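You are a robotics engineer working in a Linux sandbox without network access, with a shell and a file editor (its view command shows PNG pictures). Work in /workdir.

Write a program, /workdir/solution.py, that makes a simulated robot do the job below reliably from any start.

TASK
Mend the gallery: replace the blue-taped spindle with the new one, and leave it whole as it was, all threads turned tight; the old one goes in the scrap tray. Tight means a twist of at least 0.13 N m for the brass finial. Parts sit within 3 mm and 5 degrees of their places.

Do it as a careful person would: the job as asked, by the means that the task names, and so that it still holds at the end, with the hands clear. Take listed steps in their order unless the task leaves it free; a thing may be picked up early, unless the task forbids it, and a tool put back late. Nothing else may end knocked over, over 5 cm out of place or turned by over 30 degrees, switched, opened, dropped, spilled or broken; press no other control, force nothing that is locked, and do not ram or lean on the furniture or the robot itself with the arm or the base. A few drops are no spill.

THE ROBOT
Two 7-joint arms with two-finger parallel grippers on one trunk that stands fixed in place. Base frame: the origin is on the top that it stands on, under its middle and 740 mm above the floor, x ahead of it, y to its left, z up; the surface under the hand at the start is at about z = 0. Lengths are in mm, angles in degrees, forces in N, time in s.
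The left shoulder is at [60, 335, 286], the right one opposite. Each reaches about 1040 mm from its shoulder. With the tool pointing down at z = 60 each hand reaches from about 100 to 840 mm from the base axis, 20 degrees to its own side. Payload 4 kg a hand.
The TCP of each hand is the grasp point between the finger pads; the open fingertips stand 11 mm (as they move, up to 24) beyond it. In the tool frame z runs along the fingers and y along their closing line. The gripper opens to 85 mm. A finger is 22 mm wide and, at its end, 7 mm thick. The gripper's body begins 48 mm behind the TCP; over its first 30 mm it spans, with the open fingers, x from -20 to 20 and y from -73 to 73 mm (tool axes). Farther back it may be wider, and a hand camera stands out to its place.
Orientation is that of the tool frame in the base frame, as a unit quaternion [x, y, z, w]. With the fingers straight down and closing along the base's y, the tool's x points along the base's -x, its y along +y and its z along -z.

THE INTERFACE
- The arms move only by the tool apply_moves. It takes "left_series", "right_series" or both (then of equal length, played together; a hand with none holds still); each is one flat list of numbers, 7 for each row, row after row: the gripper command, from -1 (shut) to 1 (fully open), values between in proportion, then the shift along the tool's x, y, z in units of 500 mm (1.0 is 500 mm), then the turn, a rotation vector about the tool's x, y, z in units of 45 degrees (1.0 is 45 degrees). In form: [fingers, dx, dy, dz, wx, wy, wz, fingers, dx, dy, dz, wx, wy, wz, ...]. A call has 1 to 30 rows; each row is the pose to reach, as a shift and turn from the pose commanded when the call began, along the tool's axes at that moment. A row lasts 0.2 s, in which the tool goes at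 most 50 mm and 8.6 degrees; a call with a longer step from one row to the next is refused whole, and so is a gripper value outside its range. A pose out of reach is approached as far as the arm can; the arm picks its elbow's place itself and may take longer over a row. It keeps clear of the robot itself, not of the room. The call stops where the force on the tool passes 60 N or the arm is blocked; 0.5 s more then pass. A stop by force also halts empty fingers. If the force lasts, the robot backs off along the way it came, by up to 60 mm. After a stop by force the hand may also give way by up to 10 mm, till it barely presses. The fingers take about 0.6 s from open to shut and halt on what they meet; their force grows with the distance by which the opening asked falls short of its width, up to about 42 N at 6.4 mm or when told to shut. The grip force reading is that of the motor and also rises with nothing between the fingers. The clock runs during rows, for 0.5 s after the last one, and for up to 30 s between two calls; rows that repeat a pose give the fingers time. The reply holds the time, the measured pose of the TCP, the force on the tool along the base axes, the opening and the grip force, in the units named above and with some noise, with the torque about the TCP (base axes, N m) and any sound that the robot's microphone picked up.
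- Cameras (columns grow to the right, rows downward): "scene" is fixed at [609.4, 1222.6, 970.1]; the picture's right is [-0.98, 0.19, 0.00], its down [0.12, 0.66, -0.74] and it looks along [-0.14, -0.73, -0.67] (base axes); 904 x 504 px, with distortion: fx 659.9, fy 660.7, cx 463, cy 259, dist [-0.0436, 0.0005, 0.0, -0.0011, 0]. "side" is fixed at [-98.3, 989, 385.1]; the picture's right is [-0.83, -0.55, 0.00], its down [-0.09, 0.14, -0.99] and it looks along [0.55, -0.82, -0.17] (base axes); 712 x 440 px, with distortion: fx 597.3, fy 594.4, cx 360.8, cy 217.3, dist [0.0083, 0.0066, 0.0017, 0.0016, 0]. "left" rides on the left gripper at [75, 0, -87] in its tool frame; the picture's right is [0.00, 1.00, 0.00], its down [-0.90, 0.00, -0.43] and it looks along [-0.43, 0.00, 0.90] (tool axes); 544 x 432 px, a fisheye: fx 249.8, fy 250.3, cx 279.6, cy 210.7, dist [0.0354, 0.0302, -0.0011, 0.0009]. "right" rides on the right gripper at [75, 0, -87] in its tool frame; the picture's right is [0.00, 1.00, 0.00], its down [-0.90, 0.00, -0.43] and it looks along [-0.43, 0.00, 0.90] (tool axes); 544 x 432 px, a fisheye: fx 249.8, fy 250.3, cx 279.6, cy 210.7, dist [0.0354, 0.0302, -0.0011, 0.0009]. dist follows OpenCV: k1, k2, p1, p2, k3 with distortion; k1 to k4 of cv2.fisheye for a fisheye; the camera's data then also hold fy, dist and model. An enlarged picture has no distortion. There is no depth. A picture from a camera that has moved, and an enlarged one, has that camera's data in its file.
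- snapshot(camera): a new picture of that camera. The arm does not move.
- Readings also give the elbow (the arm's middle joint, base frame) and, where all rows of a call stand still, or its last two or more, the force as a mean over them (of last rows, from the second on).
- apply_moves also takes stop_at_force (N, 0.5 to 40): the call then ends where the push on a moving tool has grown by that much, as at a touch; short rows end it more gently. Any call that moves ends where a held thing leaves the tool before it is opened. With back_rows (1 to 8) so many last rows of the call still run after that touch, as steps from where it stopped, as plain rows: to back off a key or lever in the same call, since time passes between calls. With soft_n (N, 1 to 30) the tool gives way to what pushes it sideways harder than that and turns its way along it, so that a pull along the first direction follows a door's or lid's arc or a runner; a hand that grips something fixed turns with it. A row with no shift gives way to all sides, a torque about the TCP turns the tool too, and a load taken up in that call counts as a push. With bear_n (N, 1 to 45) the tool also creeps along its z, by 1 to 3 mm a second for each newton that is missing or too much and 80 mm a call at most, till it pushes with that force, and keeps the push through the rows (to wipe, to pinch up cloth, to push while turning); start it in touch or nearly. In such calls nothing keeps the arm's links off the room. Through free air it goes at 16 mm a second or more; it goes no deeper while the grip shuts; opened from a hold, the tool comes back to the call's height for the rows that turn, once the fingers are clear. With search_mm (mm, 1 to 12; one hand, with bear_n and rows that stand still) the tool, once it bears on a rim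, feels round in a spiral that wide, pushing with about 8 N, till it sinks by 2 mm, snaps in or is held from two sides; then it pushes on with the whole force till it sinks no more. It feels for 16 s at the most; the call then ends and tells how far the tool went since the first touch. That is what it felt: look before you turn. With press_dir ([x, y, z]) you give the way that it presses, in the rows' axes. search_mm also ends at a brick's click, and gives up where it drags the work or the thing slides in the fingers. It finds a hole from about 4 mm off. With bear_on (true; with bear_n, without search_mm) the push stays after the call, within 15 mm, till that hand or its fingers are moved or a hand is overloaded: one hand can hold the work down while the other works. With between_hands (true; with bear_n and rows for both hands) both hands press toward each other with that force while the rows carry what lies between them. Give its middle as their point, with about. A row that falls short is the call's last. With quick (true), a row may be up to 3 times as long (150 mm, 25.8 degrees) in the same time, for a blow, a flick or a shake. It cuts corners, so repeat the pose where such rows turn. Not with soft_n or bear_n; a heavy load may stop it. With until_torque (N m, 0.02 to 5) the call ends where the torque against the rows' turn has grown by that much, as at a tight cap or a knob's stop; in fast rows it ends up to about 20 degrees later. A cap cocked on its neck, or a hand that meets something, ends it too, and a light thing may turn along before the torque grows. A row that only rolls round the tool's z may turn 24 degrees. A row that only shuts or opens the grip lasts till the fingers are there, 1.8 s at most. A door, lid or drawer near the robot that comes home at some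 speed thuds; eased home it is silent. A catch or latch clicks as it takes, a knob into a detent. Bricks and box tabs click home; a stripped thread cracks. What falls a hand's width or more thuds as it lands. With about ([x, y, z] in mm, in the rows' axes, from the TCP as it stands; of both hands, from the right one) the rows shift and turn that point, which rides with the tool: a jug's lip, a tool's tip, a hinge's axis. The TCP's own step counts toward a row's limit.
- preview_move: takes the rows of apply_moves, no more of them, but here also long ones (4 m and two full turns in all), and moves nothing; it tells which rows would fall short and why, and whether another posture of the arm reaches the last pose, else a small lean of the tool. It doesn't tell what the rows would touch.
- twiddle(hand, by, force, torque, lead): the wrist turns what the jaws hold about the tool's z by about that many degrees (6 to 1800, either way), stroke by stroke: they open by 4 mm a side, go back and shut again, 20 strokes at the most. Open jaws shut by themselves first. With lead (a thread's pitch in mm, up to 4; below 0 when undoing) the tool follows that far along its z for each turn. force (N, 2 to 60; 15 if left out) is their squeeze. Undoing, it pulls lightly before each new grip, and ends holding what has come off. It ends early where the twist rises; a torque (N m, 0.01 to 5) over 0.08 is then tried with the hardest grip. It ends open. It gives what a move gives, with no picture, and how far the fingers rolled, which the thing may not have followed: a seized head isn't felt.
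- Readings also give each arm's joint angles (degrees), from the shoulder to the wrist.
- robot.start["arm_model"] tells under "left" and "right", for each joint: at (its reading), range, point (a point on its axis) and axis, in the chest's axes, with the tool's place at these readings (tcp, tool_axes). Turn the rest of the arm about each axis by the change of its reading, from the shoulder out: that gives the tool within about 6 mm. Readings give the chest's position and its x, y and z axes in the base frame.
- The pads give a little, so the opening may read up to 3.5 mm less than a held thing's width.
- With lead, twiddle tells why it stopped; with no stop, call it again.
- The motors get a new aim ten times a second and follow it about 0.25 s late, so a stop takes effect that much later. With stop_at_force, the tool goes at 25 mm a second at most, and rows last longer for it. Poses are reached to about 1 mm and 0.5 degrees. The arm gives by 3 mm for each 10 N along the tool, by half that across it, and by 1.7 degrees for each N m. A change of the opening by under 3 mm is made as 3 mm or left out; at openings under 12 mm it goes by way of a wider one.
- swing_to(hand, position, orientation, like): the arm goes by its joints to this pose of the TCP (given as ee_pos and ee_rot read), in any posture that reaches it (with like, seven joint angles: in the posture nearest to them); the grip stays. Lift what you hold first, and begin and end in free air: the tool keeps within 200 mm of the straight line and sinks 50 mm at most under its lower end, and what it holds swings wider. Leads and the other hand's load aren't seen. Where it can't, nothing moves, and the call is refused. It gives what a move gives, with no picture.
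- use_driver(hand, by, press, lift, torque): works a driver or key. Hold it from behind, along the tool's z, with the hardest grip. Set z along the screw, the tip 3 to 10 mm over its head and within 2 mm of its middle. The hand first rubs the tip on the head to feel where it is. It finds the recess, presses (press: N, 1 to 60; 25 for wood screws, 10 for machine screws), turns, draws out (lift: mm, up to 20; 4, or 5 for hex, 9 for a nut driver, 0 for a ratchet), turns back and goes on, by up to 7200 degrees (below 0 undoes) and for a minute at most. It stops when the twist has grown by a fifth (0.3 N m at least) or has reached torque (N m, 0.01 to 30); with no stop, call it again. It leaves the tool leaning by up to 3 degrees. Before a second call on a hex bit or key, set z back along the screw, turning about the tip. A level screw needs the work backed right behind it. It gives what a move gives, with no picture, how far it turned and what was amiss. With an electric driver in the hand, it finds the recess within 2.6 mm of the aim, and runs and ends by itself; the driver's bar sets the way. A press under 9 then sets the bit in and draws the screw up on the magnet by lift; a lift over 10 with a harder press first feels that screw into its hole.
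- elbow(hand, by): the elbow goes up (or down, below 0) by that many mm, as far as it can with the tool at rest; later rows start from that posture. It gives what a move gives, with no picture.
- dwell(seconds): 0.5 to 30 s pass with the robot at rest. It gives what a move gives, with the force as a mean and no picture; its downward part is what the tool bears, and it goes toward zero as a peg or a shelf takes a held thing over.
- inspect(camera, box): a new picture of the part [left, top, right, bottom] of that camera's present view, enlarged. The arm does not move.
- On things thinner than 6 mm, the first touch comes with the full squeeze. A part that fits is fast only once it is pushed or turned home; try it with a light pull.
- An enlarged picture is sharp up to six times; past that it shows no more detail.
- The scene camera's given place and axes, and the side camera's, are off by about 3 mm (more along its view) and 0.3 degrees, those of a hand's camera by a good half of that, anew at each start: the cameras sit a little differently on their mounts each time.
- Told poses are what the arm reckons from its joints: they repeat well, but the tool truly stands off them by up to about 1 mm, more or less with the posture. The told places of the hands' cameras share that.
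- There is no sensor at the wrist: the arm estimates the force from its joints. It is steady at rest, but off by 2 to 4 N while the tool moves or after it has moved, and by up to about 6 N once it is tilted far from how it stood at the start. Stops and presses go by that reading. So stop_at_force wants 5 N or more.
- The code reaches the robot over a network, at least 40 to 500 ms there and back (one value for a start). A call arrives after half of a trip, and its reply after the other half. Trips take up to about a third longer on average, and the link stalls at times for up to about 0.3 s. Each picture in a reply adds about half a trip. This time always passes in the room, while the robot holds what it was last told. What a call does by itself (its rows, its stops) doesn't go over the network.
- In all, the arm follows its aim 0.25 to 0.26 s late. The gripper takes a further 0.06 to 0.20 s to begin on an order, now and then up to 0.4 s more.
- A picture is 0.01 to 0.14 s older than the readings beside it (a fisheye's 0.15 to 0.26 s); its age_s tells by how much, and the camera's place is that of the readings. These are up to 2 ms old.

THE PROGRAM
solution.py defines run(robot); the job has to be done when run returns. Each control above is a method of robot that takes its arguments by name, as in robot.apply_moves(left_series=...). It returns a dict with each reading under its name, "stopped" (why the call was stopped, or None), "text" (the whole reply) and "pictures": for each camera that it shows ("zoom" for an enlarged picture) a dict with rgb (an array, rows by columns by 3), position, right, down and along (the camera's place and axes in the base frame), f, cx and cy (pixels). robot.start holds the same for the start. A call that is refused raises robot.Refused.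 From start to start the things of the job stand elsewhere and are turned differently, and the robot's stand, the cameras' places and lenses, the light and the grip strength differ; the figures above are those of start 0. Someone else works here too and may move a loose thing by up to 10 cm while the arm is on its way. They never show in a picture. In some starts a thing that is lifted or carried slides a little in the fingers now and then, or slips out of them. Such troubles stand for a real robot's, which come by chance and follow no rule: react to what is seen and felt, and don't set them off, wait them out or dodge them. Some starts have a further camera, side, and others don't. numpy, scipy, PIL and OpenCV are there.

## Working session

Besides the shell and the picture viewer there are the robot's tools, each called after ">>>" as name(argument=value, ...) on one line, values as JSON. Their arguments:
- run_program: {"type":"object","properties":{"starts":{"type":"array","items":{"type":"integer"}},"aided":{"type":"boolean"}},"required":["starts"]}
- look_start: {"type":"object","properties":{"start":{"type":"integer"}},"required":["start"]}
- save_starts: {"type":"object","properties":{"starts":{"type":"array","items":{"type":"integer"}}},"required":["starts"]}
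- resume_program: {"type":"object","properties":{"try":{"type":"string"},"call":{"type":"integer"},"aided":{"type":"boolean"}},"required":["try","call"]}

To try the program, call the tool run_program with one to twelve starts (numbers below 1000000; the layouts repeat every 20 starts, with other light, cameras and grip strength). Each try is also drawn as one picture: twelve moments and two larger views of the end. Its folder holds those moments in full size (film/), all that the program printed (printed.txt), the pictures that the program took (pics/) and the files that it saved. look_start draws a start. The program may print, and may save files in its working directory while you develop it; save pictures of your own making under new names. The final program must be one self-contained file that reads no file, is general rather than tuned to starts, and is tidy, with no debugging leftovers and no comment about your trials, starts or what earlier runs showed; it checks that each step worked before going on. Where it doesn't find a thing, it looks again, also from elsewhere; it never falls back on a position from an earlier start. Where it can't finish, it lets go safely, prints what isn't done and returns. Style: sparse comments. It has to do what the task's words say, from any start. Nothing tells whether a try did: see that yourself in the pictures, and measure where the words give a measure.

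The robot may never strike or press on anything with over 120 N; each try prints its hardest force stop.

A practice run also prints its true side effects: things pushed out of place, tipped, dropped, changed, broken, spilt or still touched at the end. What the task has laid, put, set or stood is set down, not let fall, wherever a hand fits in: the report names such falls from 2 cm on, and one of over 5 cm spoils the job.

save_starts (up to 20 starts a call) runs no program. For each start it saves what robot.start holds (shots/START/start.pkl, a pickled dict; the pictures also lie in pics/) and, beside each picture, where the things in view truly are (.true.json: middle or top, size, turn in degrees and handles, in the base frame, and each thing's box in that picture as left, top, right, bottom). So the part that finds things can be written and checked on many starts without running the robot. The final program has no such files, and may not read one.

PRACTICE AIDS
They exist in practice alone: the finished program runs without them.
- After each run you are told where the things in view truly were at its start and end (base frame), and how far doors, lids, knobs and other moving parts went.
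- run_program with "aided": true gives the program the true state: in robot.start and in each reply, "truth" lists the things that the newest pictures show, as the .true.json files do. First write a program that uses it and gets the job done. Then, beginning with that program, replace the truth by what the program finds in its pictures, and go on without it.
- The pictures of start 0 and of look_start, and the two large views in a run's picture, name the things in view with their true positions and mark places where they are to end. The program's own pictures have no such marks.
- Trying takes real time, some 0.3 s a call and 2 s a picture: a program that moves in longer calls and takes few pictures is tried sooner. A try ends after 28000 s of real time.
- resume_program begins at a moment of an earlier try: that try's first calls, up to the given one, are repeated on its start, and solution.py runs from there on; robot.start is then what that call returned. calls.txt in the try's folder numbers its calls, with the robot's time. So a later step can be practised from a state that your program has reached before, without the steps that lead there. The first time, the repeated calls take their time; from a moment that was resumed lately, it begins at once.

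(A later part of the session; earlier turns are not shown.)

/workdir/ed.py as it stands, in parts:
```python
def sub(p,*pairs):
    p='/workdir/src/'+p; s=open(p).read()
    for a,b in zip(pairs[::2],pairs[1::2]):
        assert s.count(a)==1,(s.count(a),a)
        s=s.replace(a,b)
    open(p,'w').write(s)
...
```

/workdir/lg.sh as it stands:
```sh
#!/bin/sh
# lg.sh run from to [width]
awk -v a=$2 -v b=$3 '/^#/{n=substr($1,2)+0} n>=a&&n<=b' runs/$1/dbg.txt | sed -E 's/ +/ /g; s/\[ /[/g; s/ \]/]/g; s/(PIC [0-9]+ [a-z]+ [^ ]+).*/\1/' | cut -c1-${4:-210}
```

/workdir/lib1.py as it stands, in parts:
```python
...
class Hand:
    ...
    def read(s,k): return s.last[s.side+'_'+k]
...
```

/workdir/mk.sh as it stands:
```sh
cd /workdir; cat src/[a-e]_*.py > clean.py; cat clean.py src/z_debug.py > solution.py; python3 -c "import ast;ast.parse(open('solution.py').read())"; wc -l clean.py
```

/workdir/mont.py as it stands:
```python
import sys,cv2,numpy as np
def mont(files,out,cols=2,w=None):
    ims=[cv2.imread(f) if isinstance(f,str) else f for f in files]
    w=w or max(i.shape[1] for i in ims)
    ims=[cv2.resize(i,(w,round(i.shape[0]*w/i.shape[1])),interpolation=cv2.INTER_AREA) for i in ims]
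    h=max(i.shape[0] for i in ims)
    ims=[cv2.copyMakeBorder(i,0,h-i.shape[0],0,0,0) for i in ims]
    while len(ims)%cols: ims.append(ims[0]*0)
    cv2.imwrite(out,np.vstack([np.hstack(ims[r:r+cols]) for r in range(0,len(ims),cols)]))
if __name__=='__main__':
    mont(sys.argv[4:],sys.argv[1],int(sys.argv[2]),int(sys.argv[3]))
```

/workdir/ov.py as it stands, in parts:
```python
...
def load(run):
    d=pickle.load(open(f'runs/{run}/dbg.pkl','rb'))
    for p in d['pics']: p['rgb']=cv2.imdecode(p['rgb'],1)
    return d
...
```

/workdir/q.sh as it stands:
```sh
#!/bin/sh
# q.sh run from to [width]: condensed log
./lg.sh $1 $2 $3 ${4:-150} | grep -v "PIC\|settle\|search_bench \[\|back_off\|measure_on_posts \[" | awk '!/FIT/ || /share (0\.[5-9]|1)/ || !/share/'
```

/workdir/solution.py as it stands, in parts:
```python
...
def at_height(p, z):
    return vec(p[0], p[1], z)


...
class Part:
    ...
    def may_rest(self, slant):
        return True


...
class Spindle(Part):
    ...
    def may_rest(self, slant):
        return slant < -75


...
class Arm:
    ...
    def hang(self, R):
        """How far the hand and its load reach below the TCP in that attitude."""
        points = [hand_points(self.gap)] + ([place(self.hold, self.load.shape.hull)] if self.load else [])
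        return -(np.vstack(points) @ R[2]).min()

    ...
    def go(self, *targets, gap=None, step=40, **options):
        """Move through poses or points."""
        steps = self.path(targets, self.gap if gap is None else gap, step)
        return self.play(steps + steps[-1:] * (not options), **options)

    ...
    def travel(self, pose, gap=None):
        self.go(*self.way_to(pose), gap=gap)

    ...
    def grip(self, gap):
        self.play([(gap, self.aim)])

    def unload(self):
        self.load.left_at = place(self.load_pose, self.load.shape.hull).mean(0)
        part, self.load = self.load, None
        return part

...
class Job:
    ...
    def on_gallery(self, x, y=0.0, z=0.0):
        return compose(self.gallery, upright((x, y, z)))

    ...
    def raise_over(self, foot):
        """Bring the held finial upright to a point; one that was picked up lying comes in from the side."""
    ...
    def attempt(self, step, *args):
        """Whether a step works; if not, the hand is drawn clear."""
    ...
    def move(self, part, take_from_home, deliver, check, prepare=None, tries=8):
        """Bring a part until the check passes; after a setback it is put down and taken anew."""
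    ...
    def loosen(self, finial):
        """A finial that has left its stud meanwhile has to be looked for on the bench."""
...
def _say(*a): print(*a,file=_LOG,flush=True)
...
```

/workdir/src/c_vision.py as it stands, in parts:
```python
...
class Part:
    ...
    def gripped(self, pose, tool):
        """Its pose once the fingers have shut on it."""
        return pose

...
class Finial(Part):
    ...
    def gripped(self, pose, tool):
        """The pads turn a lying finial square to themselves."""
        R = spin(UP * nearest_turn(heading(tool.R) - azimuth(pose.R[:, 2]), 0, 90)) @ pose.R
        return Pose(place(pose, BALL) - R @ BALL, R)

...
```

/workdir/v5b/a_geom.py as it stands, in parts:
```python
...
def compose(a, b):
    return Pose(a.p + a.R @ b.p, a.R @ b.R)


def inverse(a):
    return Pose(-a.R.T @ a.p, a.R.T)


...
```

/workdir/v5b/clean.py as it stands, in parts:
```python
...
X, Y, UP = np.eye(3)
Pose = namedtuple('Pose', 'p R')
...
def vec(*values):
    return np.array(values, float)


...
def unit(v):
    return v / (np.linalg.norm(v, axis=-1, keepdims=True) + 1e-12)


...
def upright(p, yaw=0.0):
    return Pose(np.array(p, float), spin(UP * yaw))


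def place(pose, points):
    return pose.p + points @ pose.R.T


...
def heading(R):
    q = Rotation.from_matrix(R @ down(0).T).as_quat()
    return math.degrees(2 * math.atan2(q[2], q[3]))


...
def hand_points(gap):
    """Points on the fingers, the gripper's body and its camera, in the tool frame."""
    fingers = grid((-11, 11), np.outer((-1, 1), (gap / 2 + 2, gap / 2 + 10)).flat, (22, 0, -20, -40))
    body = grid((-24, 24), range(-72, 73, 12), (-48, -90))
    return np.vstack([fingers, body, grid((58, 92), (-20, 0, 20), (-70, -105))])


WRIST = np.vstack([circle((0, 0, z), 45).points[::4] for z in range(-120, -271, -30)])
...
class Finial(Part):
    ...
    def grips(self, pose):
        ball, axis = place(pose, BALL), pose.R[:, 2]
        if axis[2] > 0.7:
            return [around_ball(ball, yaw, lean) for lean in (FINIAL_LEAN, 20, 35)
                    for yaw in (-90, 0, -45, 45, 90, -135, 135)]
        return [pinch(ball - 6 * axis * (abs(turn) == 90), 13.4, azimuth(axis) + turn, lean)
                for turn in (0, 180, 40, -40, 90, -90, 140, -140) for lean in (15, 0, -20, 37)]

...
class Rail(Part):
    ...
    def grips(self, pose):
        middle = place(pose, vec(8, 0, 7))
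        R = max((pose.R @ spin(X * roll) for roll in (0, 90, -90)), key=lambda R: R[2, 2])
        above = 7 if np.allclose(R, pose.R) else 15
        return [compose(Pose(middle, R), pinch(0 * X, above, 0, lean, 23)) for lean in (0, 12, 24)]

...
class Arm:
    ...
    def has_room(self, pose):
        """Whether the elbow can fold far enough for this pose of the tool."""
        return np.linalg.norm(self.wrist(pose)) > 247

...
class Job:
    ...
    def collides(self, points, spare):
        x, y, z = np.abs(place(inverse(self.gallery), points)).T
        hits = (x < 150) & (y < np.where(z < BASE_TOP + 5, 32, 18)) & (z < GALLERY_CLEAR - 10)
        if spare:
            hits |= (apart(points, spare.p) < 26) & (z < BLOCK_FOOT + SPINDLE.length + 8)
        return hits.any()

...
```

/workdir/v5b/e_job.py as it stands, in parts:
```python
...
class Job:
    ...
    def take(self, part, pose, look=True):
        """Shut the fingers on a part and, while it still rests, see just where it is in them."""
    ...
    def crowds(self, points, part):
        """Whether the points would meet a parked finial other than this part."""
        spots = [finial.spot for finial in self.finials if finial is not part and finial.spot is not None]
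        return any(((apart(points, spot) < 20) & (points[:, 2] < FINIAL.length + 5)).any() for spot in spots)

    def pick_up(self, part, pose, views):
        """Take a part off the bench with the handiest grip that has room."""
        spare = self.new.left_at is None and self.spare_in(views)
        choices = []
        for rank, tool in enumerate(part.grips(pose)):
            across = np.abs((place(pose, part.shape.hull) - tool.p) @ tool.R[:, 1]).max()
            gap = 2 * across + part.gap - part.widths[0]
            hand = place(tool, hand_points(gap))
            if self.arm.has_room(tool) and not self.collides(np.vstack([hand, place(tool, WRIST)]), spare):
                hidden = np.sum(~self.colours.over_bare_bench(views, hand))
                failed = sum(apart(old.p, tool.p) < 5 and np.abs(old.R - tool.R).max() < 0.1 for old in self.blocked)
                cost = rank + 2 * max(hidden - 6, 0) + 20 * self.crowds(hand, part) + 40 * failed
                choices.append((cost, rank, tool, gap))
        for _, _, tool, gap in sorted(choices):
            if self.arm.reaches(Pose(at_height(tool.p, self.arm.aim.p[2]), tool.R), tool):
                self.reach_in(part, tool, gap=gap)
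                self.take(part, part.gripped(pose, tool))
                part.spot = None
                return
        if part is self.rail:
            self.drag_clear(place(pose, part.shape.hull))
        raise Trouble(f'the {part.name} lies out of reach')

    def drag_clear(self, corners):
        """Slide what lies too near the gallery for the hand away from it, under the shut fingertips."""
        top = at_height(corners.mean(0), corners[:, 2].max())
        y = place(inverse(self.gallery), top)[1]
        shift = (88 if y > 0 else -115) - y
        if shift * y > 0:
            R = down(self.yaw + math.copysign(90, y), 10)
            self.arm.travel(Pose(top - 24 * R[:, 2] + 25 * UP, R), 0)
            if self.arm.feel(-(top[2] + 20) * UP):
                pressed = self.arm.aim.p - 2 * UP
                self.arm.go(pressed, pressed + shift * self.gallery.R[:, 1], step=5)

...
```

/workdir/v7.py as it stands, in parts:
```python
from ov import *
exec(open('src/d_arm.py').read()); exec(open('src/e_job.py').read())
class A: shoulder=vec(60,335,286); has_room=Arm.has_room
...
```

```bash
cd /workdir && cat res.py | head -60; cat dev.py | head -40; for r in 045_start20018 045_start26015 045_start24006; do echo == $r; head -8 runs/$r/printed.txt | cut -c1-220; done
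```

```text
import os,pickle,numpy as np
def build(run,first,left={},last=None,extra='',inject=[]):
    """solution.py that resumes the job at the step whose name starts with `first`."""
    os.system('sh /workdir/mk.sh')
    d=pickle.load(open(f'/workdir/runs/{run}/dbg.pkl','rb')); L=lambda a:np.array(a).tolist()
    s=open('/workdir/solution.py').read()+f'''
_steps0=Job.steps
def _steps(self):
    self.mount=np.array({L(d['mount'])}); self.gallery=Pose(np.array({L(d['gallery'][0])}),np.array({L(d['gallery'][1])})); self.slot=-22.0
    self.colours=Colours.__new__(Colours); self.colours.grey=np.array({L(d['grey'])}); self.colours.bench=np.array({L(d['bench'])})
    for f in self.finials: f.seated=135.0
    for part in (*self.finials,self.rail,self.old,self.new):
        for k,v in {left!r}.items():
            if k in part.name: part.left_at=part.spot=vec(*v,0)
    {extra or 'pass'}
    S=list(_steps0(self)); names=[s[0] for s in S]
    a=[n.startswith({first!r}) for n in names].index(True); b=[n.startswith({last!r}) for n in names].index(True) if {last!r} else len(S)
    return S[a:b+1]
Job.steps=_steps
_run1=run
def run(robot):
    r=robot.snapshot(camera='left'); robot.start['pictures']=r['pictures']
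    _INJECT.extend([dict(zip(('part','who','at','yaw','lean','roll'),i)) for i in {inject!r}])
    _run1(robot)
'''
    open('/workdir/solution.py','w').write(s)
import sys,glob,json,pickle
for f in ('a_geom','b_shapes','c_vision'): exec(open(f'/workdir/src/{f}.py').read())
from mont import mont
def overlay(view,items,crop=None,scale=None,size=360):
    im=view.lens['rgb'][:,:,::-1].copy()
    pts=[view.outline(s,p)[1] for s,p in items]
    al=np.vstack(pts)
    if not len(al): return cv2.resize(im,(size,size))
    c=(al.min(0)+al.max(0))/2; h=crop or (al.max(0)-al.min(0)).max()*0.65+4
    k=size/(2*h); M=np.array([[k,0,size/2-k*c[0]],[0,k,size/2-k*c[1]]])
    im=cv2.warpAffine(im,M,(size,size),flags=cv2.INTER_CUBIC)
    for q in al: cv2.circle(im,tuple(np.round((q*k+M[:,2])*8).astype(int)),6,(255,255,0),-1,cv2.LINE_AA,3)
    return im
def label(im,t): cv2.putText(im,t,(3,14),0,0.45,(0,0,0),3); cv2.putText(im,t,(3,14),0,0.45,(255,255,255),1); return im
== 045_start20018
FAILED bring far finial | the far finial slipped out of the fingers | t 557.2 #246
FAILED measure_on_post far finial | the far finial is not where it should be | t 566.0 #252
FAILED bring far finial | the far finial lies out of reach | t 590.0 #265
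FAILED measure_on_post far finial | the far finial is not where it should be | t 599.0 #271
FAILED bring far finial | the far finial lies out of reach | t 616.7 #282
FAILED measure_on_post far finial | the far finial is not where it should be | t 633.8 #290
FAILED bring far finial | the far finial lies out of reach | t 651.2 #301
FAILED measure_on_post far finial | the far finial is not where it should be | t 668.2 #309
== 045_start26015
FAILED bring near finial | the near finial slipped out of the fingers | t 351.1 #117
FAILED bring near finial | the near finial was not found | t 888.4 #343
FAILED measure_on_post near finial | the near finial is not where it should be | t 899.1 #349
FAILED bring near finial | the near finial was not found | t 1054.7 #413
FAILED measure_on_post near finial | the near finial is not where it should be | t 1065.3 #419
FAILED bring near finial | the near finial was not found | t 1208.8 #479
FAILED measure_on_post near finial | the near finial is not where it should be | t 1219.4 #485
FAILED bring near finial | something is in the way to the near finial | t 1264.8 #502
== 045_start24006
FAILED bring rail | the rail slipped out of the fingers | t 533.5 #224
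FAILED see_rail_home rail | the rail is not where it should be | t 545.1 #230
FAILED bring rail | the rail is the wrong way up | t 594.8 #255
FAILED see_rail_home rail | the rail is not where it should be | t 666.8 #287
```

```bash
cd /workdir && ./q.sh 045_start20018 225 256 190 | head -50; echo; ./q.sh 045_start26015 325 348 190 | head -40
```

```text
 FIT 115 see_rail_home/measure_on_posts RAIL [350.38 288.33 120.09] d [-0.12 -0.35 -0.91] rot [0. -0.29 -0.05] share 0.92
 FIT 120 search_bench/pose_at_rest FINIAL [384.69 190.45 0.] d [-0.19 -0.42 0.] rot [0. 0. 10.64] share 0.93
 FIT 126 search_bench/pose_at_rest FINIAL [384.6 190.48 0.2] d [-0.09 0.02 0.2] rot [0.09 0.13 -9.8] share 0.90
#236 PREVIEW every row is in reach
#237 541.2 pick_up/reach_in [385. 189.7 215.2] e [0.3 0.2 0.2] yaw -89.9 [-0. 7.9] F [0.3, 0.2, -0.2] Mz 0.03 w 37.6 0.0 j [36 15 8 108 6 61 59] 
#239 551.5 pick_up/reach_in/feel [384.5 189. 32.8] e [-0.2 -0.5 -0.1] yaw -89.9 [-0.1 8.] F [0.7, 0.0, 1.3] Mz 0.17 w 37.6 0.0 j [35 36 8 120 5 28 57] 
#241 553.4 pick_up/take/grip [384.7 188.9 33.3] e [0. -0.6 0.4] yaw -89.9 [-0.1 7.8] F [0.3, 0.0, 2.0] Mz 0.15 w 25.2 24.9 j [35 36 8 120 5 28 57] 
 FIT 132 pick_up/take FINIAL [385.5 190.88 0.] d [0.81 0.42 0.] rot [0. 0. 0.] share 0.80
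#243 PREVIEW every row is in reach
#244 554.9 place_finial/raise_over [385.3 189.2 177.7] e [0. 0. 0.] yaw -89.9 [0.2 7.7] F [0.6, -0.5, -0.5] Mz -0.01 w 0.0 20.5 j [36 18 9 112 5 54 59] stopped in row 4 (left hand): the held
FAILED bring far finial | the far finial slipped out of the fingers | t 557.2 #246
#247 559.0 measure_on_post [462.6 289.4 217.] e [0.1 0.6 0.] yaw -86.7 [0.2 -0.1] F [0.9, -1.2, 0.0] Mz 0.11 w 85.2 0.1 j [15 18 12 102 -4 60 86] 
#249 563.8 measure_on_post [462.7 289.3 217.5] e [0.2 0.5 0.5] yaw 73.4 [0.1 0.1] F [0.1, 0.0, 0.0] Mz 0.03 w 85.2 0.1 j [41 23 49 103 -19 63 -59] 
FAILED measure_on_post far finial | the far finial is not where it should be | t 566.0 #252
#253 567.5 straighten/swing [462.3 288.6 350.4] e [-0.2 -0.2 0.4] yaw 73.3 [0.1 0.1] F [0.7, -0.3, 0.1] Mz -0.05 w 85.2 0.2 j [43 16 50 85 -12 85 -66] 
#254 SWING 571.6 [6.3, 2.6, 7.9, 94.8, -0.5, 82.7, 1.6] None

FAILED bring near finial | the near finial was not found | t 888.4 #343
#344 890.9 measure_on_post [236. 291.6 218.2] e [-0.9 0.4 1.2] yaw 66.1 [-0.1 0.1] F [0.7, -1.1, 0.3] Mz 0.07 w 85.1 0.1 j [-13 -12 -20 134 -5 58 -70] 
#346 896.3 measure_on_post [236.3 291. 218.4] e [-0.6 -0.2 1.4] yaw -94.2 [-0.1 0.1] F [-1.0, -1.2, -2.0] Mz 0.02 w 85.1 0.0 j [16 -12 3 134 1 57 81] 
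```

```bash
cd /workdir && python3 - <<'E'
from ed import *
sub('e_job.py',
"cost = rank + 2 * max(hidden - 6, 0) + 20 * self.crowds(hand, part) + 40 * failed",
"cost = min(rank, 40) + 2 * max(hidden - 6, 0) + 20 * self.crowds(hand, part) + 40 * failed",
"""                self.take(part, part.gripped(pose, tool))
                part.spot = None
                return
""",
"""                return self.take_off_bench(part, pose, tool)
""",
"""    def drag_clear(self, corners):""",
"""    def take_off_bench(self, part, pose, tool):
        \"\"\"A finial that comes into the fingers askew is kept, so that it gets put down in the open.\"\"\"
        try:
            self.take(part, part.gripped(pose, tool))
        except Trouble:
            if part in self.finials and 18 < self.arm.width < 44:
                self.arm.load, self.arm.hold = part, compose(inverse(self.arm.pose), pose)
            raise
        finally:
            if self.arm.load:
                part.spot = None

    def drag_clear(self, corners):""")
E
sh mk.sh; sed -n 420,470p src/e_job.py
```

```text
1552 clean.py
        grips = [around_ball(foot + BALL + (share + 1) / 2 * UP, self.outward(foot) + share * roll, FINIAL_LEAN)
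                 for share in np.linspace(-1, 1, 5)]
        for _ in range(5):
            self.reach_in(finial, grips[0])
            self.take(finial, upright(foot))
            self.arm.go(*grips[1:])
            if not self.on_thread(finial):
                return self.draw_out(14)
            self.arm.let_go()
        raise Trouble(f'the {finial.name} does not come free')

    def raise_over(self, foot):
        """Bring the held finial upright to a point; one that was picked up lying comes in from the side."""
        slant = self.arm.slant
        yaws = [self.outward(foot)] * (slant < 5) + [self.yaw + turn for turn in (-90, -60, 90, 60)]
        view_clear = abs(self.arm.hold.R[1, 2]) < 0.2 and (-40 < slant < 5 or 63 < slant < 95)
        for yaw in yaws if view_clear else ():
            tool = self.arm.tool_for(upright(foot), down(yaw, -slant))
            way = self.arm.way_to(Pose(tool.p, down(yaw, FINIAL_LEAN))) + [tool]
            if self.arm.has_room(tool) and self.arm.reaches(*way):
                self.arm.go(*way)
                return
        raise Trouble(f'the {self.arm.load.name} is held askew')

    def place_finial(self, finial):
        foot = self.on_gallery(finial.post, z=RAIL_TOP + THREAD_TURNS * PITCH).p

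        def locate():
            if self.check_load() or self.arm.slant > 5:
                self.gauge_load(self.on_gallery(0.75 * finial.post, z=RAIL_TOP).p)
            return at_height(self.measure_stud(finial), foot[2])

        self.raise_over(foot + 40 * UP)
        self.seat(locate, STUD_TOP - foot[2], 1.7, lambda: self.on_thread(finial))
        finial.spot = None

    def tighten(self, finial, foot):
        """Short strokes, until the wrist feels about twice the twist that counts as tight."""
        self.arm.grip(finial.gap)
        for _ in range(7):
            self.arm.go(self.turning_grip(at_height(foot, RAIL_TOP), 25))
            if self.arm.twist(50, 0.25):
                return True
        return False

    def screw_down(self, finial):
        foot, undone = self.measure_on_post(finial)
        for _ in range(4):
            self.turn_finial(finial, foot, THREAD_TURNS * 360 if undone > 1850 else max(undone, 20))
            felt = self.tighten(finial, foot)
            self.leave_finial(finial)
```

```bash
cd /workdir && cat > t13.py <<'E'
exec(open('clean.py').read())
import pickle
st=pickle.load(open('shots/18/start.pkl','rb'))
class R: start=st
J=Job(R)
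def test(G,mid,axis,twin,spare=None):
    J.gallery=upright((*G,0)); axis=unit(vec(*axis))
    Rm=Rotation.align_vectors([axis],[UP])[0].as_matrix(); pose=Pose(vec(*mid)-20*axis,Rm)
    part=J.finials[0]; J.finials[1].spot=vec(*twin,0) if twin else None
    ok=[]
    for rank,tool in enumerate(part.grips(pose)):
        across = np.abs((place(pose, part.shape.hull) - tool.p) @ tool.R[:, 1]).max()
        gap = 2 * across + part.gap - part.widths[0]
        hand = place(tool, hand_points(gap))
        if J.arm.has_room(tool) and not J.collides(np.vstack([hand, place(tool, WRIST)]), spare):
            ok.append((rank,round(heading(tool.R)),round(math.degrees(math.acos(-tool.R[2,2]))),round(gap),J.crowds(hand,part)))
    return ok
print(test((350,290),(289.8,230.2,12.8),(0.86,0.5,0.09),(315,190)))
print(test((350,290),(466,201,22),(-0.47,-0.02,-0.88),None))
# coverage for a lying finial beside the frame
for y in (-48,-52,-56,-60,-66,-72,-80,48,56,66):
    print(y,[len(test((350,290),(330,290+y,12),(math.cos(a),math.sin(a),0.09),None)) for a in np.radians(np.arange(0,360,30))])
E
python3 t13.py
```

```text
[(46, 240, 30, 51, True), (47, 255, 8, 56, True), (48, 255, 18, 56, True), (49, 255, 30, 56, True), (50, -90, 8, 57, False), (51, -90, 18, 57, True), (52, -90, 30, 57, True), (53, -75, 8, 56, False), (54, -75, 18, 56, False), (55, -75, 30, 56, False)]
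[(6, 227, 0, 52, False), (7, 227, 15, 52, False), (8, 227, 30, 52, False), (12, -43, 0, 52, False), (13, -43, 15, 52, False), (14, -43, 30, 52, False), (15, 47, 0, 52, False), (18, -88, 0, 58, False), (19, -88, 15, 58, False), (20, -88, 30, 58, False)]
-48 [5, 3, 3, 3, 3, 3, 5, 3, 5, 5, 5, 3]
-52 [5, 3, 6, 11, 6, 3, 5, 3, 9, 11, 9, 3]
-56 [11, 9, 9, 11, 9, 9, 11, 11, 13, 11, 13, 11]
-60 [11, 10, 13, 13, 13, 10, 11, 12, 16, 14, 16, 12]
-66 [16, 18, 18, 15, 18, 18, 16, 19, 19, 20, 19, 19]
-72 [24, 24, 25, 22, 24, 24, 24, 24, 26, 29, 25, 25]
-80 [32, 29, 29, 29, 28, 30, 32, 31, 31, 34, 31, 32]
48 [5, 3, 5, 5, 5, 3, 5, 3, 3, 3, 3, 3]
56 [11, 11, 13, 11, 12, 11, 11, 9, 9, 11, 9, 9]
66 [16, 19, 19, 18, 18, 18, 16, 18, 18, 15, 17, 17]
```

```bash
cd /workdir && for d in runs/0[2-4]*; do if [ -f $d/printed.txt ] && ! grep -q INJECT $d/printed.txt; then s=$(grep -h "slipped" $d/printed.txt | sed -E 's/.*\| the (.*) slipped.*#([0-9]+)/\1@\2/' | tr '\n' ';'); [ -n "$s" ] && echo "$(basename $d) $s $(grep -c Stopped $d/printed.txt)"; fi; done; ls -d runs/0[2-4]* | wc -l; ./q.sh 045_start26015 108 119 200
```

```text
021_start27 far finial@66; 0
022_start25 far finial@255; 1
025_start2 rail@206; 1
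025_start35 rail@142; 0
030_start2 rail@96; 0
036_start108 rail@241; 0
038_start118 near finial@119; 0
039_start248 far finial@64;rail@214; 0
045_start20018 far finial@246; 1
045_start24006 rail@224; 0
045_start26015 near finial@117; 1
132
#108 336.7 lift_finial/take/grip [238.3 290. 174.3] e [0.3 -0.1 0.4] yaw -83.3 [-1. 8.] F [0.9, -0.5, -0.6] Mz 0.0 w 25.5 31.2 j [-40 -2 -61 137 7 48 58] 
 FIT 61 lift_finial/take FINIAL [238.2 290.55 141.] d [0.36 -0.47 0.] rot [0. 0. -0.] share 0.74
#110 342.1 lift_finial [238.2 291.7 175.] e [-0.2 -0.1 0.1] yaw 55.2 [-4.5 -6.4] F [0.1, -1.9, -0.6] Mz 0.04 w 25.5 32.2 j [-42 -2 -41 137 -10 50 -47] 
 FIT 62 lift_finial/on_thread RAIL [350.1 292.06 121.] d [-0.31 1.01 0.] rot [0. 0. -0.04] share 0.74
#112 343.6 lift_finial/on_thread/feel [238.9 292.1 180.3] e [0.5 0.3 0.4] yaw 55.0 [-4.5 -6.4] F [0.2, -3.0, -3.2] Mz -0.14 w 25.5 32.1 j [-43 -3 -41 136 -10 51 -46] 
 FIT 63 lift_finial/on_thread RAIL [349.93 291.16 120.56] d [-0.17 -0.91 -0.44] rot [0. 0. 0.] share 0.81
 THREAD lift_finial near finial False share 0.74 0.81 rise -0.44 slant -8
#114 345.5 lift_finial/draw_out/feel [238.3 291.7 194.] e [-0.1 -0.1 0.1] yaw 55.2 [-4.4 -6.3] F [-0.9, -0.7, -3.6] Mz -0.11 w 25.5 31.7 j [-49 -6 -45 134 -12 55 -43] 
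#115 348.9 park/hover [291.8 219.8 225.4] e [0. 0. 0.] yaw -47.8 [-5.6 6.3] F [-0.5, -0.2, -0.6] Mz 0.03 w 0.0 23.8 j [-26 12 -63 117 14 66 4] stopped in row 14 (left hand): the held thing left the to
FAILED bring near finial | the near finial slipped out of the fingers | t 351.1 #117
#118 352.9 straighten/swing [291.7 219.9 350.7] e [-0.1 0.1 0.7] yaw -47.7 [-5.5 6.2] F [-1.1, -1.8, -2.2] Mz -0.02 w 11.8 0.0 j [-35 -1 -62 99 2 89 21] 
#119 SWING 356.6 [-11.7, 3.0, -11.1, 94.5, 0.5, 82.7, 0.8] None
```

```bash
cd /workdir && cat > z_drop.py <<'E'

# ======== recovery practice (not part of the final program)
def _steps(J):
    rng=np.random.default_rng(int(J.robot.start['pictures']['left']['rgb'].astype(int).sum())%100000)
    def out(*m): _say(*m); print(*m)
    def release(part,p,yaw=None):
        a=J.arm
        a.travel(Pose(at_height(p,max(p[2]+a.hang(a.aim.R),a.aim.p[2])),a.aim.R))
        a.go(at_height(a.aim.p,p[2]+a.hang(a.aim.R)))
        a.unload(); part.spot=None; a.grip(a.width+5); a.grip(85); a.go(at_height(a.aim.p,max(a.aim.p[2],230)))
        out('DROP',part.name,place(inverse(J.gallery),p).round(0),'#%d'%_N[0])
    def cycle(part,ready,where,limit):
        n=0
        while _N[0]<limit:
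            done=[]
            def deliver(part): ready(part); done.append(1); release(part,where())
            for k in range(5):
                J.attempt(J.bring,part,None,deliver)
                if done: break
                if J.arm.load and part.may_rest(J.arm.slant): J.attempt(J.park,part)
            else:
                out('GAVE UP',part.name,'after',n); return False
            n+=1
        out('CYCLES',n); return True
    def finial_test():
        f=J.finials[0]
        if not (J.loosen(f) and J.move(f,J.lift_finial,J.park,J.see_stud_bare)): return False
        def where():
            post=rng.choice([-112,112]); spot=J.on_gallery(0.3*post,-98).p; top=J.on_gallery(post).p; u=rng.uniform()
            if u<0.35: return at_height(spot,rng.uniform(40,192))
            if u<0.9: return at_height(spot+(top-spot)*rng.uniform(),192)
            return at_height(top+vec(*rng.normal(0,3,2),0),rng.uniform(160,192))
        return cycle(f,lambda f:J.raise_over(J.on_gallery(f.post,z=181).p),where,420)
    yield 'aside',J.persist,J.make_room
    yield 'survey',J.persist,J.survey
    yield 'test',finial_test
Job.steps=_steps
E
sh mk.sh; cat z_drop.py >> solution.py
```

```text
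1552 clean.py
```

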